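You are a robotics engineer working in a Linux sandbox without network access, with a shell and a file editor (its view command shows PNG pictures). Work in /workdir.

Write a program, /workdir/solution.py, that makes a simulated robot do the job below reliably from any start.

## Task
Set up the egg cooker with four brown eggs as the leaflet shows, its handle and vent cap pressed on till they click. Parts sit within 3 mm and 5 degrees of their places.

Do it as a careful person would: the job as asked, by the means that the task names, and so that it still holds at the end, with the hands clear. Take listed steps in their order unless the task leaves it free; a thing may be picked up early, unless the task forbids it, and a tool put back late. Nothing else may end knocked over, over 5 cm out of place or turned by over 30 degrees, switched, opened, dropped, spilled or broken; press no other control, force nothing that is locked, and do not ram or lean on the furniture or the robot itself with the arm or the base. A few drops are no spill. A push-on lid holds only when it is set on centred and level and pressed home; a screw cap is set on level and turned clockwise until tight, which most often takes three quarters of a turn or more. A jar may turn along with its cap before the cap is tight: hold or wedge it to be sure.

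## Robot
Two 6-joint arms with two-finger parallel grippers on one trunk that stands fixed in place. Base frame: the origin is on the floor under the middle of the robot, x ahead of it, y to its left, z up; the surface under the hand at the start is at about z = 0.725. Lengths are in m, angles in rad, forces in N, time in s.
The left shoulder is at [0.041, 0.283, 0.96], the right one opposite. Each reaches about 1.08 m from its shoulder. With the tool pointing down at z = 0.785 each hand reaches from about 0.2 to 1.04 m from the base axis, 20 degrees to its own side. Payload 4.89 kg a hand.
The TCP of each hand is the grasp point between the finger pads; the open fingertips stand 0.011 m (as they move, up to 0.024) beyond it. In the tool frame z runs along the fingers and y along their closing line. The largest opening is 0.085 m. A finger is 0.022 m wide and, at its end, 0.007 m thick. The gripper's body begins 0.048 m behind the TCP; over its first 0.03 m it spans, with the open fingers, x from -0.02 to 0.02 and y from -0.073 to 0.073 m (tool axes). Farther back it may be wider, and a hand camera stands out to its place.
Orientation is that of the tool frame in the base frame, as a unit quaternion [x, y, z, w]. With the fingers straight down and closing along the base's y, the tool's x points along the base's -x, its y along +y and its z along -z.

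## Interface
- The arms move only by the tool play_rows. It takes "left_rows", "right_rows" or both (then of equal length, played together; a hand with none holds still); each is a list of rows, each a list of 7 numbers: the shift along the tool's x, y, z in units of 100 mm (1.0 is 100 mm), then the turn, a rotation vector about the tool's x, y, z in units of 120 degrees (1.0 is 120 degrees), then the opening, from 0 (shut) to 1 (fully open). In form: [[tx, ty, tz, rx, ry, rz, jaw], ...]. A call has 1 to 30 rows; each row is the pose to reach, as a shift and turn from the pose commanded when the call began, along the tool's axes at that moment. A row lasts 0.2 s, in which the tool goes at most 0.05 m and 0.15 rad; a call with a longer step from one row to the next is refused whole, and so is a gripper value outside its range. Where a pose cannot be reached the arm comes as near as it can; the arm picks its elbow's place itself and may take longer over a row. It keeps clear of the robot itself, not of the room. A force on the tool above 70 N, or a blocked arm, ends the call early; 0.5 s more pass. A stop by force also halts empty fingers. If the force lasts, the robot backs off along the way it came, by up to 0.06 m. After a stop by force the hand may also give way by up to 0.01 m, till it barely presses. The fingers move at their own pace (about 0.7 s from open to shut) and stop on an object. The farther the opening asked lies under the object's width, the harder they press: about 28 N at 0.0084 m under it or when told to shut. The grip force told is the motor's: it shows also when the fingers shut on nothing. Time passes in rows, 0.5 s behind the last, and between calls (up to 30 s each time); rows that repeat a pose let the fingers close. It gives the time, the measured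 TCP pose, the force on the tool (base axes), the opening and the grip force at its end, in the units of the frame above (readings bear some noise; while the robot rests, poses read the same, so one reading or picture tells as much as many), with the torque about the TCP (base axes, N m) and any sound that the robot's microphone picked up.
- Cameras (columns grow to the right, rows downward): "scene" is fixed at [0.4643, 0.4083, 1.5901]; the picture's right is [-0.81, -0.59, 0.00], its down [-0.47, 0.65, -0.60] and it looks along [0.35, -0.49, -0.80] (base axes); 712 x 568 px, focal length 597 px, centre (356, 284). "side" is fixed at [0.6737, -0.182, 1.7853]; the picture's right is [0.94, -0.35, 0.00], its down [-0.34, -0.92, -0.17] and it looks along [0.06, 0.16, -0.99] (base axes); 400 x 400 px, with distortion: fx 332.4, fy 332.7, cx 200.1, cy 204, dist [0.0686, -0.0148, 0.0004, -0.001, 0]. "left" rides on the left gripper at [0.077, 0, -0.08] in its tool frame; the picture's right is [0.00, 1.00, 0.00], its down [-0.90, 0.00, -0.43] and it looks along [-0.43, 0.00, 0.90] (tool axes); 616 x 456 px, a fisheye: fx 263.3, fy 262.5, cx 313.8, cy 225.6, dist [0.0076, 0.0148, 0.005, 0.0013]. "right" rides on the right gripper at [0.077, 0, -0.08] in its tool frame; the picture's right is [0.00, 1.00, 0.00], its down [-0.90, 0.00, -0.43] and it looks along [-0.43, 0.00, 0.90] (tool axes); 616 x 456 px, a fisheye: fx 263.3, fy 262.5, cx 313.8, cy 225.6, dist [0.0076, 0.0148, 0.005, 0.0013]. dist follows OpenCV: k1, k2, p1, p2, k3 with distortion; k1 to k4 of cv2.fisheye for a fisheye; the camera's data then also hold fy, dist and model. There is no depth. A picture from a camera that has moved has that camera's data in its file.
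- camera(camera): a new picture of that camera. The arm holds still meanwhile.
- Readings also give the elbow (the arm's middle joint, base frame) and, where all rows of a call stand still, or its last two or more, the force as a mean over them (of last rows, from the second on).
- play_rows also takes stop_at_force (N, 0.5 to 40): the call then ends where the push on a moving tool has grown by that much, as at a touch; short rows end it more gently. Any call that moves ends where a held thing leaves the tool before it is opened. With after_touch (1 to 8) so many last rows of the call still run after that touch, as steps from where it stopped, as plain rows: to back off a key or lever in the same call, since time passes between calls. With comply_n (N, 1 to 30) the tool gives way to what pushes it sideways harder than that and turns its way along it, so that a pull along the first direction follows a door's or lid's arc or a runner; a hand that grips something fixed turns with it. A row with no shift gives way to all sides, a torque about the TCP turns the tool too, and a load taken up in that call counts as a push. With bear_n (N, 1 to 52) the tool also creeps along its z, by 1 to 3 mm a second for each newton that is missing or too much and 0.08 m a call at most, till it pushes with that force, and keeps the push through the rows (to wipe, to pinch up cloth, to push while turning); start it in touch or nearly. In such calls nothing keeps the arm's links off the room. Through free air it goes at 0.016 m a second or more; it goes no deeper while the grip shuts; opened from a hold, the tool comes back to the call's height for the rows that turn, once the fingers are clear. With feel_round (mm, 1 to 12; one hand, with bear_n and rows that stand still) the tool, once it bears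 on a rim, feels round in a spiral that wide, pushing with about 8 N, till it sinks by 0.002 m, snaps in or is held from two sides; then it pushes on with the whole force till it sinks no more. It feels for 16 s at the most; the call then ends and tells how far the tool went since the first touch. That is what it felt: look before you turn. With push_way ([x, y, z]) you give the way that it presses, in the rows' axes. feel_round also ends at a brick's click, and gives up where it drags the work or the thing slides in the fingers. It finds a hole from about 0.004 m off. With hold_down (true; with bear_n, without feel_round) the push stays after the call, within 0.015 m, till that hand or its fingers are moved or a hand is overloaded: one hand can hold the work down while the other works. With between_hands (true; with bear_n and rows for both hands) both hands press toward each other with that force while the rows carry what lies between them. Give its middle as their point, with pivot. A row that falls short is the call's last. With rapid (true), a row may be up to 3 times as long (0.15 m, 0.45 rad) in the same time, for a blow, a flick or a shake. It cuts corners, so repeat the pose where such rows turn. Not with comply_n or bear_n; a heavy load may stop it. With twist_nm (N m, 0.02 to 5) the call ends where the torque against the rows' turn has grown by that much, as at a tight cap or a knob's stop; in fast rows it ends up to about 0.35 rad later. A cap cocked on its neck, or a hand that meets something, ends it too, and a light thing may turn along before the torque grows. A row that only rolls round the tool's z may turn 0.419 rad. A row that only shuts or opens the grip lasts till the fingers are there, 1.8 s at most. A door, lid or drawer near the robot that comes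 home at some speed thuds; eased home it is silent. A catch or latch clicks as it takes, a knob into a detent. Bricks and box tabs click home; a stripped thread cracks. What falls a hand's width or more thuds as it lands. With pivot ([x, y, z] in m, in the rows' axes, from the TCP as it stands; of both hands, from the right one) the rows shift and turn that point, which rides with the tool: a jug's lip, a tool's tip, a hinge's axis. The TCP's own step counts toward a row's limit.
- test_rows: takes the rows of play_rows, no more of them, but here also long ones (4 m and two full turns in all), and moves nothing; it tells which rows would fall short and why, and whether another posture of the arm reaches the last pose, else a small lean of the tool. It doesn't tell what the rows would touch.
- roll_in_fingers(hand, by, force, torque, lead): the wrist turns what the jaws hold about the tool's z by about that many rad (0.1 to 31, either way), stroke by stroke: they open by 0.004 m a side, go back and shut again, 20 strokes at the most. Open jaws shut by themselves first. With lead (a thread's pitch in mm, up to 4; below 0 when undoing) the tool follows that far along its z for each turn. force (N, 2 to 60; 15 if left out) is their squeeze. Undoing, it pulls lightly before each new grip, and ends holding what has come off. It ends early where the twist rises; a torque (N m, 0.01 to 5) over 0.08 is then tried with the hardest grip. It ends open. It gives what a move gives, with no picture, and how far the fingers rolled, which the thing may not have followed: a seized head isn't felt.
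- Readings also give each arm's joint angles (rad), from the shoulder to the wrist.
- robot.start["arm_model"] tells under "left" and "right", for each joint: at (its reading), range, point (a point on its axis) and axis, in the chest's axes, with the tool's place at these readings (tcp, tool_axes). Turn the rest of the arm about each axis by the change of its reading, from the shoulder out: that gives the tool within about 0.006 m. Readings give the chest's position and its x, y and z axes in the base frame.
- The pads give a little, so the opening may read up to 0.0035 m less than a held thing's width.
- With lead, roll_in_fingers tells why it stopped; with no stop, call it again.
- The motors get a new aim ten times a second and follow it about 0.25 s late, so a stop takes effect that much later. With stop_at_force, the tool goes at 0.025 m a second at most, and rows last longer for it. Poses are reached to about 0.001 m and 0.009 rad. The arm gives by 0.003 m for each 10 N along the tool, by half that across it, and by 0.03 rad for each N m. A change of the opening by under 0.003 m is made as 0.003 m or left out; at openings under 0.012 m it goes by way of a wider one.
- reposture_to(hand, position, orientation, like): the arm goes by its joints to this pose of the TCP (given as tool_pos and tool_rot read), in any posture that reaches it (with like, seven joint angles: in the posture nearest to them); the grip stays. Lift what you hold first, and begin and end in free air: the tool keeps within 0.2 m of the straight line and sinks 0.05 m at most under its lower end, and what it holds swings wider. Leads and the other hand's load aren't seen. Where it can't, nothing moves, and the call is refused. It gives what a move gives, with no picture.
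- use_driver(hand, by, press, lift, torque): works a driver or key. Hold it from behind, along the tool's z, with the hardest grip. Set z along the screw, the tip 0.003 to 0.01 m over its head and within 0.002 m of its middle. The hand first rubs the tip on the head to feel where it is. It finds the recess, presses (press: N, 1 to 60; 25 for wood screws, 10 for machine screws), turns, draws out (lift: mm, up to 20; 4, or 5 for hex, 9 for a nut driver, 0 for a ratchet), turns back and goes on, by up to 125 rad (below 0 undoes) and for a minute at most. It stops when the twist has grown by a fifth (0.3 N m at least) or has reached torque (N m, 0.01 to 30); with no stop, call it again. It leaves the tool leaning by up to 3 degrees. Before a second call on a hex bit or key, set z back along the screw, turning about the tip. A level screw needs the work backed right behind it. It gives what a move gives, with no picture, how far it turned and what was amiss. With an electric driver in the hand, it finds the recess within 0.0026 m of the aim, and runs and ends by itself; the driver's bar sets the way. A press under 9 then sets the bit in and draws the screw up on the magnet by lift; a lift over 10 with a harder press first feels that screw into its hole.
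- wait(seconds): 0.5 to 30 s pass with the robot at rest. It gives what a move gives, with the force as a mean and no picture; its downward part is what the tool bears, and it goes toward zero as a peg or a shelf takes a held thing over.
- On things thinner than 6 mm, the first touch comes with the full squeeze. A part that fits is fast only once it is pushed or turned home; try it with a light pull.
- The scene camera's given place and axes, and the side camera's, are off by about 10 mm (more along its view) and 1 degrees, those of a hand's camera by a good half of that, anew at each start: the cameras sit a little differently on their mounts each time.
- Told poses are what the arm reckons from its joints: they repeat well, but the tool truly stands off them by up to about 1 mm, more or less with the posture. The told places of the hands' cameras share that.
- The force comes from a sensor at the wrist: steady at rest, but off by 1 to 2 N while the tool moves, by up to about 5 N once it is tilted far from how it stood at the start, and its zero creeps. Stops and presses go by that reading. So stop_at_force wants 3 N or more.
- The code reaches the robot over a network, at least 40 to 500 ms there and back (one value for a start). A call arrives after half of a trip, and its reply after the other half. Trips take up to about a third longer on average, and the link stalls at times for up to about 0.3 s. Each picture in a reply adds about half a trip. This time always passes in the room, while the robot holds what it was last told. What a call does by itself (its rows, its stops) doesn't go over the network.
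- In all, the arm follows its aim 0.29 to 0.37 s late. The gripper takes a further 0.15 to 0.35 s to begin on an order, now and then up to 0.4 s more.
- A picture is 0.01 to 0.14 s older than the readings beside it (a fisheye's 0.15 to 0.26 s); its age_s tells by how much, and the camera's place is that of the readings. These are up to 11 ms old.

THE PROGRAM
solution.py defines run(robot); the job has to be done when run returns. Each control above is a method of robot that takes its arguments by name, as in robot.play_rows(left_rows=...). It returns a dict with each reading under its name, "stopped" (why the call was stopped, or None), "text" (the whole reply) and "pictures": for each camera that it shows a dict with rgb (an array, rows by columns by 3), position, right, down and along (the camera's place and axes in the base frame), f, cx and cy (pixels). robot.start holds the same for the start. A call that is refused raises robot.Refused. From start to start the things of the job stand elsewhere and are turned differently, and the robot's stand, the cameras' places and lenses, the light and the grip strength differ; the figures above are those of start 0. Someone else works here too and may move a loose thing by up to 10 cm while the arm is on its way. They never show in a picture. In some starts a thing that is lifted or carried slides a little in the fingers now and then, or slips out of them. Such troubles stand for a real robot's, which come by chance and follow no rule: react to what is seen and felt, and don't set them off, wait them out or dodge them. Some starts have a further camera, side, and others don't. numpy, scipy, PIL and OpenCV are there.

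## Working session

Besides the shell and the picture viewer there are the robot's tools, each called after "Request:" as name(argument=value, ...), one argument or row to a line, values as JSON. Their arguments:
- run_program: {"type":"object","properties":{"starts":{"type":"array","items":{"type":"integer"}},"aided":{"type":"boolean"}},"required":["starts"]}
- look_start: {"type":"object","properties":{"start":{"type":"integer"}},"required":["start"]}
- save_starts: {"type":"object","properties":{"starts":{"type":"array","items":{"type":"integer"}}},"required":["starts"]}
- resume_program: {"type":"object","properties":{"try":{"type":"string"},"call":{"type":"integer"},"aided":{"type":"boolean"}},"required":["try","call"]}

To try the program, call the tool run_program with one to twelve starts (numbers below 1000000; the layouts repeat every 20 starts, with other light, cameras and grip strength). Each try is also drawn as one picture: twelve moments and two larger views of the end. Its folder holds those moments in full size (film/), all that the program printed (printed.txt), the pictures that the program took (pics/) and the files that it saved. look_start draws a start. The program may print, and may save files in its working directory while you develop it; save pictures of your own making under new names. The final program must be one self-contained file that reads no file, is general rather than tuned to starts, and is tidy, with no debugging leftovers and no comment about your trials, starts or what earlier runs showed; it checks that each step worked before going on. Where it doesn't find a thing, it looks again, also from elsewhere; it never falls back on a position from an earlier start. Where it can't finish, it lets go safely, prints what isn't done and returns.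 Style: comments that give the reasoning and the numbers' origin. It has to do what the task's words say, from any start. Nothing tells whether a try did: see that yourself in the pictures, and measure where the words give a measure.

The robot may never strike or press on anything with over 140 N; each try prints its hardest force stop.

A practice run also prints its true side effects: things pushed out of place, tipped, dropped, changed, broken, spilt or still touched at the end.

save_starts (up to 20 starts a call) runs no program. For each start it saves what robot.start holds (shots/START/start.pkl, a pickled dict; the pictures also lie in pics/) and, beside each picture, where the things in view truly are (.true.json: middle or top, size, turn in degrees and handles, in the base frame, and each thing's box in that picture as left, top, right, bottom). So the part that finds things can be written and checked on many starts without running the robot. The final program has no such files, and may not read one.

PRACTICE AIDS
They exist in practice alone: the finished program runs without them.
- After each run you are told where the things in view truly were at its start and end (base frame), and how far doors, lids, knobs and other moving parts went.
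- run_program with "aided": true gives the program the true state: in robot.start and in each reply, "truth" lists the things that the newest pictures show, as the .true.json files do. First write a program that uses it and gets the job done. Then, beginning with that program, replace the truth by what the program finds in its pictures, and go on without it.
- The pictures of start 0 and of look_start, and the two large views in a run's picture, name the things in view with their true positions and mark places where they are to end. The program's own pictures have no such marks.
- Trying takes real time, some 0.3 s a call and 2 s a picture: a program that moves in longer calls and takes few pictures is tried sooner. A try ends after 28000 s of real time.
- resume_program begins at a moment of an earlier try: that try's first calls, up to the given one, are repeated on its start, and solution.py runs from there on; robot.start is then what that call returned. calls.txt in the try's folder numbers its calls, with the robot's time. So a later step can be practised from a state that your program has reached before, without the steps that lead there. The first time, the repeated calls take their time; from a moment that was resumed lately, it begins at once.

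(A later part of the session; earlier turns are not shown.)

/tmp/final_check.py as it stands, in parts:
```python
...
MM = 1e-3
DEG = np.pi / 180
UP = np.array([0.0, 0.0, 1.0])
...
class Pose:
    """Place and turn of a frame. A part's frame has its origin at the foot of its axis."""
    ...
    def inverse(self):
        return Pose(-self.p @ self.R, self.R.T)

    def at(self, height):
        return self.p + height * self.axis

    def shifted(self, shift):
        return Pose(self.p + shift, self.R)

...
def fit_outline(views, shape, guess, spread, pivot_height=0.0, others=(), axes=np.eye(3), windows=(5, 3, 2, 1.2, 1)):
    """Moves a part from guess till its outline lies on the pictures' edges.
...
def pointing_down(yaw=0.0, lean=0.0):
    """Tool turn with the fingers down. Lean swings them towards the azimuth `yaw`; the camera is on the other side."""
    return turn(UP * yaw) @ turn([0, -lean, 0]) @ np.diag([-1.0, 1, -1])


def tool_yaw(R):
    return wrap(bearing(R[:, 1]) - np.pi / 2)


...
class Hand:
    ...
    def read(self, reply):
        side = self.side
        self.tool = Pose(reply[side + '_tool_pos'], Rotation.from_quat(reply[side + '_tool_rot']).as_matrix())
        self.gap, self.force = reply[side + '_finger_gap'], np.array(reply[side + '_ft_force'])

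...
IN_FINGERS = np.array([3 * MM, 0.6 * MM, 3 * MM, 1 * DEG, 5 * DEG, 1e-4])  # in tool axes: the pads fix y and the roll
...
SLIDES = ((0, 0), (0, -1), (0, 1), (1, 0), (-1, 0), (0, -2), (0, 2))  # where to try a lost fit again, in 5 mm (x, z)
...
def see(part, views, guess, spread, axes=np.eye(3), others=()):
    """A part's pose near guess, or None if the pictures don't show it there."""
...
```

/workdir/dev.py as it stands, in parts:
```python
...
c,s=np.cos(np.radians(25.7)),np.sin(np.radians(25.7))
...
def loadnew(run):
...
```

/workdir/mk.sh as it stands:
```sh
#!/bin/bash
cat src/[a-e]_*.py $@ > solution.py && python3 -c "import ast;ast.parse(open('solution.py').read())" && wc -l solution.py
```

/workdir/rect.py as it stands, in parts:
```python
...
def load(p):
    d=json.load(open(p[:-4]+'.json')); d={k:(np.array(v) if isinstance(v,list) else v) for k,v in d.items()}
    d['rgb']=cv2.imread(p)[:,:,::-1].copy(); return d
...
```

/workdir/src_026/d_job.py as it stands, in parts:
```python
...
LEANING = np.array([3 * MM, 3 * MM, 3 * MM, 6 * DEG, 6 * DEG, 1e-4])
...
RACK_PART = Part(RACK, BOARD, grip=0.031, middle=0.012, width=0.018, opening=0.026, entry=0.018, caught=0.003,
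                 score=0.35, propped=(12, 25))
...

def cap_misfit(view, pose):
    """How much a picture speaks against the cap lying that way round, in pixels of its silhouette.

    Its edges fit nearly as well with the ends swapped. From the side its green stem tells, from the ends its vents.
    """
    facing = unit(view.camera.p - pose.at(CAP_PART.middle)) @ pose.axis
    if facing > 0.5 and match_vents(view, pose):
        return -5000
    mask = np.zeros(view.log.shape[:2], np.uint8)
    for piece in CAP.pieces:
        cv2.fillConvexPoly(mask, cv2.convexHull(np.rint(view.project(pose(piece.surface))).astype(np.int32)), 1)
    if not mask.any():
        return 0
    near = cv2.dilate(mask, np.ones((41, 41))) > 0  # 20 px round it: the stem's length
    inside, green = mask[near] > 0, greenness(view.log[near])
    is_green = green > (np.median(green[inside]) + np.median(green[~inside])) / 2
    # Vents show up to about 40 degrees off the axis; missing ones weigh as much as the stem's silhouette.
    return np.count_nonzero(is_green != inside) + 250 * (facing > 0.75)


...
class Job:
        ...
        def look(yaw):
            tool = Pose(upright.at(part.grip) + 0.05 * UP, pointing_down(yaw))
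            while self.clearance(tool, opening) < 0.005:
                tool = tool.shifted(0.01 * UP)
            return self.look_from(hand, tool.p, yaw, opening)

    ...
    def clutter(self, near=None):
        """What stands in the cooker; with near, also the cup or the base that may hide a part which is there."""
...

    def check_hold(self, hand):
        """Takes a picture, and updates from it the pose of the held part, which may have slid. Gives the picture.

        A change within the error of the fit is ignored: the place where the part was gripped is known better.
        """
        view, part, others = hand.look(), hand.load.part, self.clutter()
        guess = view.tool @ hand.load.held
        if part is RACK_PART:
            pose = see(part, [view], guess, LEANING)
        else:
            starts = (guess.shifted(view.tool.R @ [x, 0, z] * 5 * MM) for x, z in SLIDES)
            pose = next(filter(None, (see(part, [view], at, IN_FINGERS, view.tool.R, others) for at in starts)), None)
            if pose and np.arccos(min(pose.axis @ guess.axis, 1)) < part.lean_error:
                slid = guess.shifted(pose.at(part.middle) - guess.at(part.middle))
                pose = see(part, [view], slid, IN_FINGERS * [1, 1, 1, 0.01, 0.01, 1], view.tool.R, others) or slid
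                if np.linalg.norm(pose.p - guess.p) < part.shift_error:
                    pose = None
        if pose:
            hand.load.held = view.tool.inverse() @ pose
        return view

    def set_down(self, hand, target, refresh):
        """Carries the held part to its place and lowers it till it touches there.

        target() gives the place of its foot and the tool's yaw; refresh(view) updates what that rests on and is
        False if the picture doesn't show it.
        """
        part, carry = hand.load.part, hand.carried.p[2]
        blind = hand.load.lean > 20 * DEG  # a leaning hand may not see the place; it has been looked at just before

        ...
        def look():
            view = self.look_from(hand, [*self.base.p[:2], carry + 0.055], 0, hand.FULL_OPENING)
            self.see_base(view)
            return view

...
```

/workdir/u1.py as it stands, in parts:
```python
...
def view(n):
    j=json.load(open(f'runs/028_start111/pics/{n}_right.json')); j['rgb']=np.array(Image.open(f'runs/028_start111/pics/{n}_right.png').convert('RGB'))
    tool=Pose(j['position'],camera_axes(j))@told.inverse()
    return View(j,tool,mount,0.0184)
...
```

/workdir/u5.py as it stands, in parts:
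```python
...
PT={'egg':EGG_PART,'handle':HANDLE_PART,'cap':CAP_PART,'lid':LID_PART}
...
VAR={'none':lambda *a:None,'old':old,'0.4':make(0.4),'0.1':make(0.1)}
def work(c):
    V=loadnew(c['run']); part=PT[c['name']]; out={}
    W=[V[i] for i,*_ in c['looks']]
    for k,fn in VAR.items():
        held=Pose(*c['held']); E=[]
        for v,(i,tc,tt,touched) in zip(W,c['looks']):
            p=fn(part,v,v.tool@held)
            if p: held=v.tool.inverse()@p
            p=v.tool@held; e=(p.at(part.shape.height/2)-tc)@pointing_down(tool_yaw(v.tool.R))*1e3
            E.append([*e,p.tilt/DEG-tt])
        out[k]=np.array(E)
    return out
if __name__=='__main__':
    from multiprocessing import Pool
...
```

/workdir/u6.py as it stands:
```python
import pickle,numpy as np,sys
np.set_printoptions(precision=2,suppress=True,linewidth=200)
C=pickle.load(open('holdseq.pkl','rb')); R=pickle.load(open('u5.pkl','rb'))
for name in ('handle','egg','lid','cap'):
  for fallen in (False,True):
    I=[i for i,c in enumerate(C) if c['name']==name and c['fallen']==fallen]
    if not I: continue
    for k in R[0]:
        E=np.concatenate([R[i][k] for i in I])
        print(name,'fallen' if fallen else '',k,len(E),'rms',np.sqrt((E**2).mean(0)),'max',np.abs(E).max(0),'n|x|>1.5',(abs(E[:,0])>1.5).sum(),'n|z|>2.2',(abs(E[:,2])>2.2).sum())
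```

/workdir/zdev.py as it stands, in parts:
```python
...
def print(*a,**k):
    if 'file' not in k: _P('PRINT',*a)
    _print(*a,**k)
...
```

```bash
cat /tmp/bash_jobs.1000/08b5df7870b5/stdout /tmp/bash_jobs.1000/08b5df7870b5/stderr
```

```text
handle  none 168 rms [0.7  0.56 1.15 0.91] max [3.01 1.92 2.9  6.75] n|x|>1.5 5 n|z|>2.2 6
handle  old 168 rms [1.16 0.62 2.35 0.45] max [4.74 1.92 9.83 1.56] n|x|>1.5 30 n|z|>2.2 38
handle  0.4 168 rms [0.61 0.56 1.13 0.44] max [1.59 1.92 2.67 1.9 ] n|x|>1.5 2 n|z|>2.2 5
handle  0.1 168 rms [0.61 0.56 1.12 0.44] max [1.59 1.92 2.69 1.92] n|x|>1.5 2 n|z|>2.2 5
handle fallen none 65 rms [1.1  0.64 0.51 0.81] max [2.42 2.43 1.07 1.69] n|x|>1.5 13 n|z|>2.2 0
handle fallen old 65 rms [1.25 0.61 1.09 5.28] max [3.58 2.37 2.34 8.55] n|x|>1.5 16 n|z|>2.2 1
handle fallen 0.4 65 rms [1.89 0.63 1.28 2.63] max [3.29 2.32 2.28 5.35] n|x|>1.5 41 n|z|>2.2 2
handle fallen 0.1 65 rms [1.7  0.63 0.96 2.43] max [3.28 2.32 1.67 5.19] n|x|>1.5 33 n|z|>2.2 0
egg  none 654 rms [0.55 0.42 1.18 0.49] max [ 3.74  1.66 10.07  4.88] n|x|>1.5 6 n|z|>2.2 35
egg  old 654 rms [0.59 0.42 0.59 0.49] max [3.42 1.66 2.09 4.88] n|x|>1.5 11 n|z|>2.2 0
egg  0.4 654 rms [0.55 0.42 0.59 0.49] max [3.51 1.66 2.27 4.88] n|x|>1.5 5 n|z|>2.2 2
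egg  0.1 654 rms [0.55 0.42 0.6  0.49] max [3.73 1.66 2.43 4.88] n|x|>1.5 6 n|z|>2.2 3
egg fallen none 9 rms [0.35 0.49 0.45 1.15] max [0.74 0.89 0.61 1.95] n|x|>1.5 0 n|z|>2.2 0
egg fallen old 9 rms [0.98 0.51 0.48 1.15] max [2.65 0.89 0.74 1.95] n|x|>1.5 1 n|z|>2.2 0
egg fallen 0.4 9 rms [0.35 0.49 0.45 1.15] max [0.74 0.89 0.61 1.95] n|x|>1.5 0 n|z|>2.2 0
egg fallen 0.1 9 rms [0.35 0.49 0.45 1.15] max [0.74 0.89 0.61 1.95] n|x|>1.5 0 n|z|>2.2 0
lid  none 159 rms [0.93 0.53 0.78 0.26] max [3.7  1.7  3.7  0.92] n|x|>1.5 9 n|z|>2.2 5
lid  old 159 rms [0.82 0.52 0.52 0.26] max [2.6  1.7  1.8  0.92] n|x|>1.5 7 n|z|>2.2 0
lid  0.4 159 rms [0.84 0.53 0.53 0.26] max [2.6  1.78 1.8  0.92] n|x|>1.5 8 n|z|>2.2 0
lid  0.1 159 rms [0.93 0.52 0.68 0.26] max [3.7  1.7  3.5  0.92] n|x|>1.5 9 n|z|>2.2 3
cap  none 66 rms [0.66 0.48 1.16 1.46] max [1.72 1.04 3.8  2.74] n|x|>1.5 2 n|z|>2.2 6
cap  old 66 rms [0.63 0.53 0.47 1.42] max [1.61 1.39 1.17 2.72] n|x|>1.5 1 n|z|>2.2 0
cap  0.4 66 rms [0.63 0.53 0.46 1.42] max [1.84 1.39 0.99 2.72] n|x|>1.5 1 n|z|>2.2 0
cap  0.1 66 rms [1.09 0.54 1.09 1.36] max [3.48 1.39 4.13 2.72] n|x|>1.5 6 n|z|>2.2 4
cap fallen none 192 rms [ 1.25  0.46  2.55 43.98] max [  3.55   2.11  15.24 178.76] n|x|>1.5 31 n|z|>2.2 32
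cap fallen old 192 rms [ 1.21  0.5   2.55 43.98] max [  3.55   1.93  15.24 178.76] n|x|>1.5 27 n|z|>2.2 32
cap fallen 0.4 192 rms [ 1.21  0.5   2.55 43.98] max [  3.55   1.95  15.24 178.76] n|x|>1.5 27 n|z|>2.2 32
cap fallen 0.1 192 rms [ 1.32  0.5   2.61 43.98] max [  3.79   2.16  15.24 178.76] n|x|>1.5 32 n|z|>2.2 37

real	9m46.859s
user	18m58.759s
sys	0m10.534s
```

```bash
cd /workdir && cat > u7.py <<'E'
src=open('u5.py').read().split('def work')[0]; exec(src)
FIX=np.full(6,1e-6)
fn=VAR['0.4']
def work(c):
    V=loadnew(c['run']); part=PT[c['name']]; out=[]
    held=Pose(*c['held'])
    for (i,tc,tt,touched) in c['looks']:
        v=V[i]; g=v.tool@held
        p=fn(part,v,g)
        if not p: continue
        err=lambda p:np.r_[((p.at(part.shape.height/2)-tc)@pointing_down(tool_yaw(v.tool.R))*1e3)[[0,2]],p.tilt/DEG-tt]
        a,b=(fit_outline([v],part.shape,q,FIX,windows=(1.5,)) for q in (g,p))
        out.append(f"{c['run'][5:].replace('_start',' ')} {i} {c['name']}{'F' if c['fallen'] else ''} {err(g)} {err(p)} sup {a.support:.2f} {b.support:.2f} cl {a.closeness:.2f} {b.closeness:.2f}")
        if np.abs(err(p)*[1,1,.5]).sum()<np.abs(err(g)*[1,1,.5]).sum(): held=v.tool.inverse()@p; out[-1]+=' GOOD'
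    return out
if __name__=='__main__':
    from multiprocessing import Pool
    cv2.setNumThreads(1); np.set_printoptions(precision=1)
    with Pool(2) as P: R=P.map(work,[c for c in C if c['name'] in('handle','egg')],4)
    for l in sorted(sum(R,[]),key=lambda l:l.split()[3]): print(re.sub(' +',' ',l))
E
export OMP_NUM_THREADS=1 OPENBLAS_NUM_THREADS=1; time python3 u7.py
```

```text
018 3 70 egg [-1.1 -7.6 0.2] [-1.2 -0.4 0.2] sup 0.22 1.00 cl 0.13 0.82 GOOD
020 51 57 egg [-3.1 -2. 0.3] [-2.9 2.2 0.3] sup 0.21 0.54 cl 0.14 0.42
020 51 58 egg [-3.7 -2.6 0.3] [-3.5 1.5 0.3] sup 0.22 0.39 cl 0.13 0.33 GOOD
020 56 42 egg [-0.1 2.5 0.5] [-0.4 0.3 0.5] sup 0.16 0.87 cl 0.14 0.68 GOOD
020 56 64 egg [-0.1 4.7 0.2] [-0.5 -0.6 0.2] sup 0.21 0.98 cl 0.15 0.81 GOOD
020 64 40 egg [-0.4 -2.1 0.3] [-0.6 -0.4 0.3] sup 0.38 0.91 cl 0.24 0.68 GOOD
021 4 54 egg [ 0.6 -3.2 0.5] [ 0.2 -0.7 0.5] sup 0.30 0.97 cl 0.23 0.75 GOOD
023 6 67 egg [ 0. -2.8 0.2] [ 0. -0.3 0.2] sup 0.18 0.89 cl 0.13 0.71 GOOD
023 6 78 egg [-0.2 -2.4 0.4] [-0.2 -0.4 0.4] sup 0.21 0.93 cl 0.15 0.69 GOOD
026 18 46 egg [0. 2.2 0.4] [-0.1 -0.4 0.4] sup 0.14 0.97 cl 0.13 0.78 GOOD
026 18 68 egg [ -0.5 -10.1 -1.6] [-0.3 -0.9 -1.6] sup 0.28 0.74 cl 0.17 0.51 GOOD
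027 67 49 egg [ 0.6 -2.1 0.1] [0.4 0.3 0.1] sup 0.20 0.96 cl 0.15 0.79 GOOD
027 74 46 egg [-0.1 -2.5 -0.5] [-0.1 0.2 -0.5] sup 0.28 0.96 cl 0.19 0.76 GOOD
027 75 34 egg [-0.3 -2.7 0.1] [-0.6 -0.6 0.1] sup 0.38 0.92 cl 0.24 0.68 GOOD
020 66 32 handle [-2.3 0.1 -6.7] [ 0.9 -0.3 -0.3] sup 0.66 0.86 cl 0.39 0.63 GOOD
026 11 32 handle [-0.4 -1.3 -2.7] [ 1.1 -1.7 0.1] sup 0.52 0.80 cl 0.39 0.61 GOOD
026 11 35 handle [-1. -2.4 2.7] [ 0.8 -2.7 -0.8] sup 0.49 0.79 cl 0.31 0.57 GOOD
026 18 26 handle [-0.5 -2.4 0. ] [-0.3 -0.8 0. ] sup 0.32 0.88 cl 0.23 0.63 GOOD
017 3 50 handleF [-0.4 -0.8 -0.4] [-1.4 0.4 1.5] sup 0.44 0.69 cl 0.30 0.56
017 3 51 handleF [-1.6 -0.6 0. ] [-2.4 0.7 -1.8] sup 0.47 0.67 cl 0.33 0.53
017 3 53 handleF [-1.1 -0.4 0.5] [-2.2 0.9 -2. ] sup 0.44 0.71 cl 0.31 0.60
017 3 54 handleF [-0.9 -0.1 0.4] [ 0.6 -0.3 3.6] sup 0.54 0.76 cl 0.33 0.60
017 3 55 handleF [-0.9 -0.1 0.3] [ 0.3 -0.1 2.7] sup 0.57 0.78 cl 0.35 0.56
017 3 56 handleF [-0.8 0.1 -0.3] [ 1.7 -0.8 5.1] sup 0.60 0.67 cl 0.37 0.49
017 3 57 handleF [-0.9 -0.2 -0.2] [ 1.3 -0.8 4.5] sup 0.57 0.66 cl 0.37 0.46
017 3 58 handleF [-1.3 -0.1 -0.2] [ 1.5 -1. 5.7] sup 0.54 0.69 cl 0.37 0.47
017 3 59 handleF [-1. -0.2 0.4] [ 0.4 -0.3 3.4] sup 0.65 0.72 cl 0.42 0.48
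017 3 60 handleF [-1.1 -0.4 0.4] [ 0.8 -0.6 4.4] sup 0.65 0.74 cl 0.41 0.56
017 3 61 handleF [-1. -0.2 -0.6] [ 0.6 -0.3 2.8] sup 0.71 0.76 cl 0.46 0.55
017 3 63 handleF [-1.7 0.3 -0.6] [-0.7 -0. 1.4] sup 0.69 0.72 cl 0.44 0.55 GOOD
017 3 67 handleF [-0.3 -0.7 1.4] [ 0.8 -0.6 3.6] sup 0.69 0.76 cl 0.53 0.58
017 3 68 handleF [-0.4 -0.3 1.4] [ 0.8 -0.3 3.8] sup 0.70 0.73 cl 0.53 0.56
017 3 69 handleF [-0.3 -0.5 1.4] [ 0.7 -0.4 3.5] sup 0.70 0.72 cl 0.52 0.55
017 3 71 handleF [-1.2 -0.4 0.9] [ 0. -0.3 3.4] sup 0.65 0.74 cl 0.50 0.52
017 3 72 handleF [-0.6 -0.4 0.4] [ 1. -0.5 3.7] sup 0.69 0.82 cl 0.53 0.58
017 3 74 handleF [-1.1 -0.6 0.9] [-2.1 0.8 -1.2] sup 0.71 0.75 cl 0.50 0.59
017 3 75 handleF [-1.2 -0.4 0.4] [ 0.5 -0.5 4.2] sup 0.71 0.76 cl 0.54 0.57
017 3 76 handleF [-1. -0.4 0.4] [-2.1 1. -1.8] sup 0.70 0.71 cl 0.51 0.60
017 3 78 handleF [-0.9 -0.3 0.4] [ 0.7 -0.4 3.7] sup 0.76 0.75 cl 0.54 0.58
018 2 46 handleF [ 0.2 0.8 -1.7] [-0.7 0.7 0.3] sup 0.87 0.88 cl 0.49 0.64 GOOD
023 5 65 handleF [-0.4 0.5 -0.8] [-0.4 2.3 -0.8] sup 0.70 0.62 cl 0.47 0.48
023 5 68 handleF [ 0.6 0.3 -0.2] [ 3. -0.2 5.2] sup 0.71 0.71 cl 0.49 0.51
023 5 70 handleF [0.5 1. 0.3] [1.5 1.1 2.3] sup 0.76 0.78 cl 0.53 0.60
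023 5 75 handleF [-0.2 0.6 0.6] [0.8 0.7 2.8] sup 0.76 0.79 cl 0.53 0.62
023 5 77 handleF [0.5 0.6 0.6] [1.9 0.6 3.7] sup 0.68 0.72 cl 0.48 0.55
023 5 78 handleF [-0.2 0.5 0.4] [0.8 0.6 2.5] sup 0.68 0.73 cl 0.46 0.56
024 11 58 handleF [-1.1 -0.8 -0.9] [-1.1 1.6 -0.9] sup 0.67 0.67 cl 0.45 0.53
024 11 59 handleF [-0.5 -1. -0.9] [-0.5 1.4 -0.9] sup 0.64 0.65 cl 0.44 0.54
024 11 60 handleF [-1.2 -0.8 -0.9] [ 0.2 -0.4 2.2] sup 0.64 0.60 cl 0.45 0.45 GOOD
024 7 54 handleF [-0.2 -0.8 -0.8] [-1.4 -0.9 1.9] sup 0.69 0.81 cl 0.43 0.65
real	1m23.520s
user	2m38.473s
sys	0m3.962s
```

```bash
cd /workdir && grep -n -B14 -A26 'look #57 ' runs/020_start51/trace.txt | sed -E 's/ +/ /g' | cut -c1-150; grep -n 'look #8[4-8] ' -A9 runs/027_start71/trace.txt | grep -E 'HOLD|play|GRIP|look' | sed -E 's/ +/ /g' | cut -c1-150
```

```text
268- 283.2 fit egg [53, 54] sup 0.95 seen 1.00 [768.2 146.9 738.9] lean[0.0 0.0] yaw -0.0 | err[0.2 0.9 0.5] ttilt 0 tyaw 3
269- 283.2 fit egg [53, 54] sup 0.95 seen 1.00 [768.2 146.9 738.9] lean[0.0 0.0] yaw -0.0 | err[0.2 0.9 0.5] ttilt 0 tyaw 3
270- 283.2 CLOSE_IN egg yaw 0 lean 0 clear 59
271- 285.9 play l 3 [768.0 146.4 819.4] e [-0.2 -0.5 0.5] F [0.1 0.6 0.0] gap 55.9 {'stop_at_force': 5} 
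272- 285.9 look #55 call 163 left [768.0 146.4 819.4] yaw 0
273- 285.9 fit egg [55] sup 0.95 seen 1.00 [768.2 146.7 738.9] lean[0.0 0.0] yaw -0.0 | err[0.2 0.7 0.5] ttilt 0 tyaw 3
274- 289.1 play l 9 [768.4 146.5 783.1] e [0.2 -0.2 0.2] F [0.9 0.3 -0.4] gap 55.9 {'stop_at_force': 4} 
275- 289.1 look #56 call 165 left [768.4 146.5 783.1] yaw 0
276- 289.1 fit egg [56] sup 0.94 seen 1.00 [768.8 147.1 738.9] lean[0.0 0.0] yaw -0.0 | err[0.8 1.1 0.5] ttilt 0 tyaw 3
277- 291.0 play l 1 [768.5 146.6 783.3] e [0.2 -0.1 0.3] F [1.2 0.7 0.1] gap 41.5 
278- 291.0 GRIPPED egg lean 0
279- 293.2 play l 6 [767.8 147.3 803.2] e [-0.6 0.7 0.1] F [-0.3 0.1 -1.2] gap 41.5 
280- 296.1 play l 10 [768.1 147.3 907.4] e [-0.1 0.4 -0.0] F [0.4 0.2 -1.2] gap 41.5 
281- 298.9 play l 9 [738.2 -82.2 907.8] e [-0.3 0.5 0.4] F [0.4 0.8 -0.8] gap 41.3 
282: 298.9 look #57 call 170 left [738.2 -82.2 907.8] yaw 36
283- 298.9 fit egg [57] sup 0.91 seen 0.73 [735.8 -84.1 861.0] lean[1.0 1.3] yaw 36.2 | err[0.3 0.5 -0.5] ttilt 0 tyaw 47
284- 298.9 fit egg [57] sup 0.94 seen 0.73 [736.2 -83.7 861.4] lean[-0.3 0.2] yaw 36.2 | err[0.0 0.4 -0.0] ttilt 0 tyaw 47
285- 298.9 HOLD egg [2.6 0.1 46.4] tilt 179.8 to 90.1 | err[0.0 0.4 -0.0] ttilt 0 tyaw 47
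286- 298.9 dots 57 7 [774.4 -56.3 775.1] lean[-0.0 0.0] yaw -8.5 | err[0.4 0.7 0.1] ttilt 0 tyaw -9
287- 300.7 play l 2 [740.3 -81.3 909.8] e [-0.5 0.0 0.4] F [-0.3 0.3 -1.1] gap 41.3 
288- 304.5 play l 8 [740.8 -81.0 841.4] e [-0.0 0.3 0.5] F [1.1 0.1 -0.3] gap 41.3 {'stop_at_force': 4} 
289- 304.5 look #58 call 173 left [740.8 -81.0 841.4] yaw 37
290- 304.5 fit egg [58] sup 0.92 seen 0.73 [738.3 -82.8 794.6] lean[1.1 1.2] yaw 36.7 | err[0.8 0.8 0.2] ttilt 0 tyaw 48
291- 304.5 fit egg [58] sup 0.86 seen 0.73 [738.6 -82.5 795.0] lean[-0.2 0.2] yaw 36.7 | err[0.5 0.6 0.6] ttilt 0 tyaw 48
292- 304.5 HOLD egg [2.6 0.1 46.4] tilt 179.8 to 90.1 | err[0.6 0.5 0.6] ttilt 0 tyaw 48
293- 304.5 dots 58 6 [774.3 -55.8 774.9] lean[-0.0 -0.0] yaw -8.6 | err[0.3 1.2 -0.1] ttilt 0 tyaw -9
294- 306.5 play l 2 [740.8 -81.0 838.1] e [0.0 -0.1 0.2] F [0.8 0.2 0.1] gap 41.3 
295- 309.0 play l 10 [740.8 -81.2 827.0] e [0.0 -0.3 5.1] F [0.2 1.0 1.0] gap 41.3 {'stop_at_force': 3.5} STOP 
296- 309.0 look #59 call 176 left [740.8 -81.2 827.0] yaw 37
297- 309.0 fit egg [59] sup 0.95 seen 0.72 [738.7 -82.3 780.4] lean[0.0 -0.2] yaw 36.7 | err[0.7 0.7 0.0] ttilt 1 tyaw 48
298- 309.0 fit egg [59] sup 0.96 seen 0.72 [738.6 -82.2 780.4] lean[0.4 -0.1] yaw 36.7 | err[0.7 0.7 -0.0] ttilt 1 tyaw 48
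299- 309.0 HOLD egg [2.6 0.1 46.4] tilt 179.8 to 90.1 | err[0.4 0.4 0.2] ttilt 1 tyaw 48
300- 311.3 play l 1 [740.8 -81.2 827.1] e [0.0 0.0 0.1] F [0.4 0.9 0.4] gap 53.5 
301- 313.3 play l 5 [740.6 -81.0 876.9] e [-0.7 0.5 -0.1] F [0.9 -0.1 -0.9] gap 53.5 
302- 314.6 play l 2 [740.6 -81.1 892.7] e [-0.5 0.2 -0.3] F [0.3 0.3 -0.9] gap 53.5 
303- 317.0 play l 7 [732.6 -116.6 893.5] e [0.2 0.1 0.5] F [0.8 0.6 0.0] gap 85.2 
304- 317.0 look #60 call 181 left [732.6 -116.6 893.5] yaw 80
305- 317.0 dots 60 9 [774.6 -56.0 775.4] lean[-0.0 -0.0] yaw -8.6 | err[0.6 1.0 0.4] ttilt 0 tyaw -9
306- 320.6 play l 11 [703.6 -82.2 893.2] e [-0.1 0.2 0.2] F [0.6 -0.2 -0.6] gap 85.2 
307- 320.6 look #61 call 183 left [703.6 -82.2 893.2] yaw -0
308- 320.6 dots 61 9 [774.2 -56.3 775.2] lean[-0.0 0.0] yaw -8.5 | err[0.2 0.7 0.2] ttilt 0 tyaw -9
471: 380.6 look #84 call 242 right [838.2 -324.0 846.8] yaw 0
479- 384.1 play r 1 [838.1 -323.5 848.4] e [-0.0 0.2 2.1] F [-1.3 -0.8 4.0] gap 24.4 
480- 384.1 GRIPPED lid lean 0
484: 391.8 look #85 call 247 right [776.3 -55.8 982.3] yaw 0
502: 397.3 look #86 call 249 right [776.4 -56.8 909.1] yaw -0
521: 402.4 look #87 call 252 right [776.9 -56.9 896.7] yaw -0
545: 414.2 look #88 call 259 right [801.0 -219.8 955.6] yaw 0
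547- 418.4 play r 7 [674.7 -340.9 923.6] e [0.5 -0.1 1.0] F [0.0 -0.1 -0.3] gap 70.3 
548- 423.6 play r 12 [674.0 -340.8 817.3] e [-0.2 -0.0 0.8] F [-0.1 -0.3 0.4] gap 70.0 {'stop_at_force': 5} 
549- 423.6 look #89 call 262 right [674.0 -340.8 817.3] yaw -46
550- 426.0 play r 7 [673.9 -340.8 817.2] e [-0.3 -0.0 0.7] F [-0.3 0.0 0.1] gap 70.3 {'stop_at_force': 5} 
551- 426.0 look #90 call 264 right [673.9 -340.8 817.2] yaw -0
```

```bash
cd /workdir && cp u5.pkl u5a.pkl && cat > u8.py <<'E'
src=open('u5.py').read().split('def make')[0]; exec(src)
FIX=np.full(6,1e-6)
DOWN=np.array([0.3*MM,0.3*MM,3*MM,1e-4,1e-4,1e-4]); ANY=np.array([3*MM,0.6*MM,3*MM,1e-4,1e-4,1e-4])
def make(margin):
    def new(part,view,guess):
        axes=pointing_down(tool_yaw(view.tool.R))
        sup=lambda p:fit_outline([view],part.shape,p,FIX,windows=(1.5,)).support
        starts = (guess.shifted(axes @ [x, 0, z] * 5 * MM) for x, z in SLIDES)
        free = next(filter(None, (see(part, [view], at, IN_FINGERS, axes) for at in starts)), None)
        if free is None: return None
        good=sup(free)-margin
        if sup(guess)>good: return None
        shift=free.at(part.middle)-guess.at(part.middle)
        for way,spread in ((shift*UP,DOWN),(shift,ANY)):
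            p=see(part,[view],guess.shifted(way),spread,axes)
            if p and sup(p)>good: return p
        return free
    return new
VAR={'m10':make(0.10),'m17':make(0.17)}
exec('def work'+open('u5.py').read().split('def work')[1])
E
export OMP_NUM_THREADS=1 OPENBLAS_NUM_THREADS=1; time python3 u8.py && python3 - <<'E'
import pickle
a=pickle.load(open('u5a.pkl','rb')); b=pickle.load(open('u5.pkl','rb'))
pickle.dump([{'old':x['old'],**y} for x,y in zip(a,b)],open('u5.pkl','wb'))
E
python3 u6.py
```

```text
handle  old 168 rms [1.16 0.62 2.35 0.45] max [4.74 1.92 9.83 1.56] n|x|>1.5 30 n|z|>2.2 38
handle  m10 168 rms [0.67 0.59 1.2  0.44] max [1.66 1.92 2.95 1.93] n|x|>1.5 5 n|z|>2.2 7
handle  m17 168 rms [0.62 0.6  1.11 0.45] max [1.55 1.92 2.47 1.86] n|x|>1.5 2 n|z|>2.2 3
handle fallen old 65 rms [1.25 0.61 1.09 5.28] max [3.58 2.37 2.34 8.55] n|x|>1.5 16 n|z|>2.2 1
handle fallen m10 65 rms [1.76 0.63 0.93 0.88] max [3.46 2.43 1.69 1.95] n|x|>1.5 29 n|z|>2.2 0
handle fallen m17 65 rms [1.75 0.63 0.94 0.88] max [3.43 2.43 1.74 1.95] n|x|>1.5 29 n|z|>2.2 0
egg  old 654 rms [0.59 0.42 0.59 0.49] max [3.42 1.66 2.09 4.88] n|x|>1.5 11 n|z|>2.2 0
egg  m10 654 rms [0.57 0.44 0.52 0.55] max [3.83 1.66 2.11 4.88] n|x|>1.5 9 n|z|>2.2 0
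egg  m17 654 rms [0.51 0.43 0.55 0.49] max [1.8  1.66 1.67 4.88] n|x|>1.5 3 n|z|>2.2 0
egg fallen old 9 rms [0.98 0.51 0.48 1.15] max [2.65 0.89 0.74 1.95] n|x|>1.5 1 n|z|>2.2 0
egg fallen m10 9 rms [0.31 0.31 0.44 1.15] max [0.67 0.49 0.57 1.95] n|x|>1.5 0 n|z|>2.2 0
egg fallen m17 9 rms [0.31 0.31 0.44 1.15] max [0.67 0.49 0.57 1.95] n|x|>1.5 0 n|z|>2.2 0
lid  old 159 rms [0.82 0.52 0.52 0.26] max [2.6  1.7  1.8  0.92] n|x|>1.5 7 n|z|>2.2 0
lid  m10 159 rms [0.84 0.54 0.52 0.26] max [3.61 1.7  3.3  0.92] n|x|>1.5 7 n|z|>2.2 1
lid  m17 159 rms [0.88 0.53 0.59 0.26] max [3.7  1.7  3.5  0.92] n|x|>1.5 8 n|z|>2.2 2
cap  old 66 rms [0.63 0.53 0.47 1.42] max [1.61 1.39 1.17 2.72] n|x|>1.5 1 n|z|>2.2 0
cap  m10 66 rms [0.63 0.52 0.46 1.38] max [1.56 1.39 1.06 2.74] n|x|>1.5 1 n|z|>2.2 0
cap  m17 66 rms [0.63 0.48 0.52 1.46] max [1.56 1.04 1.7  2.74] n|x|>1.5 1 n|z|>2.2 0
cap fallen old 192 rms [ 1.21  0.5   2.55 43.98] max [  3.55   1.93  15.24 178.76] n|x|>1.5 27 n|z|>2.2 32
cap fallen m10 192 rms [ 1.22  0.46  2.55 43.98] max [  3.55   1.8   15.24 178.76] n|x|>1.5 28 n|z|>2.2 32
cap fallen m17 192 rms [ 1.22  0.46  2.55 43.98] max [  3.55   1.8   15.24 178.76] n|x|>1.5 28 n|z|>2.2 32
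real	5m55.778s
user	11m28.613s
sys	0m7.874s
```

```bash
cd /workdir && sed -e "s/^VAR=.*/VAR={'old':old,'m03':make(0.03),'m06':make(0.06)}; C=[c for c in C if c['name']=='lid' or (c['name']=='cap' and not c['fallen'])]; pickle.dump(C,open('sub.pkl','wb'))/" u8.py > u9.py && export OMP_NUM_THREADS=1 OPENBLAS_NUM_THREADS=1 && time python3 u9.py && sed 's/holdseq/sub/' u6.py > u6b.py && python3 u6b.py; grep -n "shift_error\|lean_error\|IN_FINGERS\|SLIDES" src/*.py
```

```text
lid  old 159 rms [0.82 0.52 0.52 0.26] max [2.6  1.7  1.8  0.92] n|x|>1.5 7 n|z|>2.2 0
lid  m03 159 rms [0.88 0.55 0.57 0.42] max [3.35 2.03 5.01 1.3 ] n|x|>1.5 9 n|z|>2.2 1
lid  m06 159 rms [0.86 0.55 0.5  0.3 ] max [3.42 2.03 2.62 1.3 ] n|x|>1.5 8 n|z|>2.2 1
cap  old 66 rms [0.63 0.53 0.47 1.42] max [1.61 1.39 1.17 2.72] n|x|>1.5 1 n|z|>2.2 0
cap  m03 66 rms [0.52 0.55 0.44 1.26] max [1.2  1.17 1.05 2.74] n|x|>1.5 0 n|z|>2.2 0
cap  m06 66 rms [0.6  0.55 0.47 1.32] max [1.56 1.37 1.06 2.74] n|x|>1.5 1 n|z|>2.2 0
src/d_job.py:21:IN_FINGERS = np.array([3 * MM, 0.6 * MM, 3 * MM, 1 * DEG, 5 * DEG, 1e-4])  # in tool axes: the pads fix y and the roll
src/d_job.py:26:SLIDES = ((0, 0), (0, -1), (0, 1), (1, 0), (-1, 0), (0, -2), (0, 2))  # where to try a lost fit again, in 5 mm (x, z)
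src/d_job.py:54:    shift_error: float = 0.0  # a fit of the part in the fingers can be off by this much
src/d_job.py:55:    lean_error: float = 2 * DEG
src/d_job.py:93:                   caught=0.006, score=0.36, support=0.55, shift_error=0.0015, falls=(87,))
src/d_job.py:96:                score=0.4, support=0.62, shift_error=0.0016, lean_error=7 * DEG, squeeze=0.0045, falls=(84,),
src/d_job.py:99:                score=0.3, support=0.58, shift_error=0.0018, propped=(11, 23))
src/d_job.py:126:        if pose and pose.tilt < part.lean_error:
src/d_job.py:331:        doubtful = fits[0] is None or fits[0].support < part.support + 0.22 or fits[0].pose.tilt > part.lean_error
src/d_job.py:557:            starts = (guess.shifted(view.tool.R @ [x, 0, z] * 5 * MM) for x, z in SLIDES)
src/d_job.py:558:            pose = next(filter(None, (see(part, [view], at, IN_FINGERS, view.tool.R, others) for at in starts)), None)
src/d_job.py:559:            if pose and np.arccos(min(pose.axis @ guess.axis, 1)) < part.lean_error:
src/d_job.py:561:                pose = see(part, [view], slid, IN_FINGERS * [1, 1, 1, 0.01, 0.01, 1], view.tool.R, others) or slid
src/d_job.py:562:                if np.linalg.norm(pose.p - guess.p) < part.shift_error:
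real	3m33.869s
user	6m52.229s
sys	0m1.546s
```

```bash
cd /workdir && cat ed.py && python3 - <<'E'
p='src/d_job.py'; s=open(p).read()
def sub(a,b):
    global s
    assert s.count(a)==1,(s.count(a),a); s=s.replace(a,b)
sub("""IN_FINGERS = np.array([3 * MM, 0.6 * MM, 3 * MM, 1 * DEG, 5 * DEG, 1e-4])  # in tool axes: the pads fix y and the roll
""","""FIXED = np.full(6, 1e-6)
SLID_DOWN = np.array([0.3 * MM, 0.3 * MM, 3 * MM, 1e-4, 1e-4, 1e-4])
SLID = np.array([3 * MM, 0.6 * MM, 3 * MM, 1e-4, 1e-4, 1e-4])  # y is the fingers' closing line: the pads fix it
SLID_AND_TURNED = np.array([3 * MM, 0.6 * MM, 3 * MM, 1 * DEG, 5 * DEG, 1e-4])
""")
sub("""    shift_error: float = 0.0  # a fit of the part in the fingers can be off by this much
    lean_error: float = 2 * DEG
""","""    leeway: float = 0.08  # the support that a fit can gain from shading and background alone
    lean_error: float = 2 * DEG  # a fit's lean can be off by this much
""")
sub("support=0.55, shift_error=0.0015,","support=0.55, leeway=0.17,")
sub("support=0.62, shift_error=0.0016,","support=0.62, leeway=0.17,")
sub("support=0.58, shift_error=0.0018,","support=0.58,")
sub('''def cap_misfit(view, pose):''','''def see_held(part, view, guess, others):
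    """The pose of a part that is held upright, and may have slid in the fingers from guess.

    One picture tells little about a shift along the line of sight: a free fit can be 5 mm off that way. So the
    plainest account that fits about as well is taken: the part has not moved, has slid down, or has slid any way.
    """
    if part is RACK_PART:
        return see(part, [view], guess, LEANING) or guess
    axes = pointing_down(tool_yaw(view.tool.R))

    def fit(shift, spread):
        return see(part, [view], guess.shifted(shift), spread, axes, others)

    def support(pose):
        return fit_outline([view], part.shape, pose, FIXED, others=others, windows=(1.5,)).support

    free = next(filter(None, (fit(axes @ [x, 0, z] * 5 * MM, SLID_AND_TURNED) for x, z in SLIDES)), guess)
    enough, slide = support(free) - part.leeway, free.at(part.middle) - guess.at(part.middle)
    if support(guess) > enough:
        return guess
    plainer = fit(slide * UP, SLID_DOWN), fit(slide, SLID)
    return next((pose for pose in plainer if pose and support(pose) > enough), free)


def cap_misfit(view, pose):''')
i=s.index('    def check_hold(self, hand):'); j=s.index('    def set_down(self')
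s=s[:i]+'''    def check_hold(self, hand):
        """Takes a picture, and updates from it the pose of the held part. Gives the picture."""
        view, load = hand.look(), hand.load
        load.held = view.tool.inverse() @ see_held(load.part, view, view.tool @ load.held, self.clutter())
        return view

'''+s[j:]
open(p,'w').write(s)
E
cat > u10.py <<'E'
exec(open('u5.py').read().split('def old')[0])
VAR={'src':lambda part,v,g:see_held(part,v,g,())}
exec('def work'+open('u5.py').read().split('def work')[1])
E
export OMP_NUM_THREADS=1 OPENBLAS_NUM_THREADS=1; time python3 u10.py && python3 u6.py && python3 - <<'E'
import pickle,numpy as np
np.set_printoptions(precision=1,suppress=True)
C=pickle.load(open('holdseq.pkl','rb')); R=pickle.load(open('u5.pkl','rb')); O=pickle.load(open('u5a.pkl','rb'))
for c,r,o in zip(C,R,O):
    if not c['fallen'] and (np.abs(r['src'][:,[0,2]])>[1.8,2.2]).any(): print(c['run'],c['name'],c['looks'][0][0],r['src'][:4,[0,2]].tolist().__repr__()[:0],r['src'][:4,[0,2]].ravel(),'old',o['old'][:4,[0,2]].ravel())
E
sed -e 's/^    a=fit_outline.*/    held=v.tool.inverse()@see_held(HANDLE_PART,v,g,()); print(n,f(held.p*1e3),f(held.axis[:2]\/DEG)); continue/' -e '/^save/d' u1.py > u1b.py && python3 u1b.py
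```

```text
def sub(f,a,b):
    s=open('src/'+f).read(); assert s.count(a)==1,(f,s.count(a),a[:70]); open('src/'+f,'w').write(s.replace(a,b))
def between(f,a,z,b):
    s=open('src/'+f).read(); assert s.count(a)==1,(f,s.count(a),a[:70]); i=s.index(a); j=s.index(z,i+len(a)); open('src/'+f,'w').write(s[:i]+b+s[j:])
handle  src 168 rms [0.62 0.6  1.11 0.45] max [1.55 1.92 2.47 1.86] n|x|>1.5 2 n|z|>2.2 3
handle fallen src 65 rms [1.75 0.63 0.94 0.88] max [3.43 2.43 1.74 1.95] n|x|>1.5 29 n|z|>2.2 0
egg  src 654 rms [0.51 0.43 0.55 0.49] max [1.8  1.66 1.67 4.88] n|x|>1.5 3 n|z|>2.2 0
egg fallen src 9 rms [0.31 0.31 0.44 1.15] max [0.67 0.49 0.57 1.95] n|x|>1.5 0 n|z|>2.2 0
lid  src 159 rms [0.84 0.53 0.51 0.26] max [3.61 1.7  3.3  0.92] n|x|>1.5 7 n|z|>2.2 1
cap  src 66 rms [0.61 0.55 0.47 1.33] max [1.56 1.37 1.06 2.74] n|x|>1.5 1 n|z|>2.2 0
cap fallen src 192 rms [ 1.22  0.46  2.55 43.98] max [  3.55   1.8   15.24 178.76] n|x|>1.5 28 n|z|>2.2 32
runs/020_start51 lid 80  [-0.8  0.1 -0.9 -0.2 -1.9 -0.1] old [-1.5 -0.  -1.6 -0.3 -2.6 -0.2]
runs/026_start11 handle 26  [ 1.1 -2.3  1.2 -2.   1.1 -1.3  1.1 -1.9] old [ 1.1 -2.3  1.2 -2.   1.1 -1.3  1.1 -1.9]
runs/027_start71 lid 85  [-3.6  3.3 -1.6  0.6 -1.1  0. ] old [-1.5  0.3 -1.6  0.5 -1.1 -0.1]
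098 [ 0.6  0.  74.1] [-0. -0.]
100 [ 0.6  0.  74.1] [-0. -0.]
103 [ 0.6  0.  74.1] [-0. -0.]
107 [ 0.6  0.  74.1] [-0. -0.]
109 [ 0.6  0.  74.1] [-0. -0.]
112 [ 5.4  0.5 74.5] [-4.6 -0.4]
117 [10.3  0.4 73.3] [-8.9 -0.2]
122 [10.3  0.4 73.3] [-8.9 -0.2]
126 [18.4  0.1 71.1] [-16.5   0. ]
131 [18.4  0.1 71.1] [-16.5   0. ]
135 [25.9  0.2 68.5] [-23.7  -0.1]
139 [28.5  0.4 67. ] [-26.3  -0.2]
143 [28.5  0.4 67. ] [-26.3  -0.2]
146 [28.5  0.4 67. ] [-26.3  -0.2]
149 [28.5  0.4 67. ] [-26.3  -0.2]
154 [28.5  0.4 67. ] [-26.3  -0.2]
real	3m18.916s
user	6m20.562s
sys	0m6.492s
```

```bash
cd /workdir && cp -r src src_030 && ./mk.sh zdev.py && awk 'length>120' src/*.py | wc -l
```

```text
1665 solution.py
0
```

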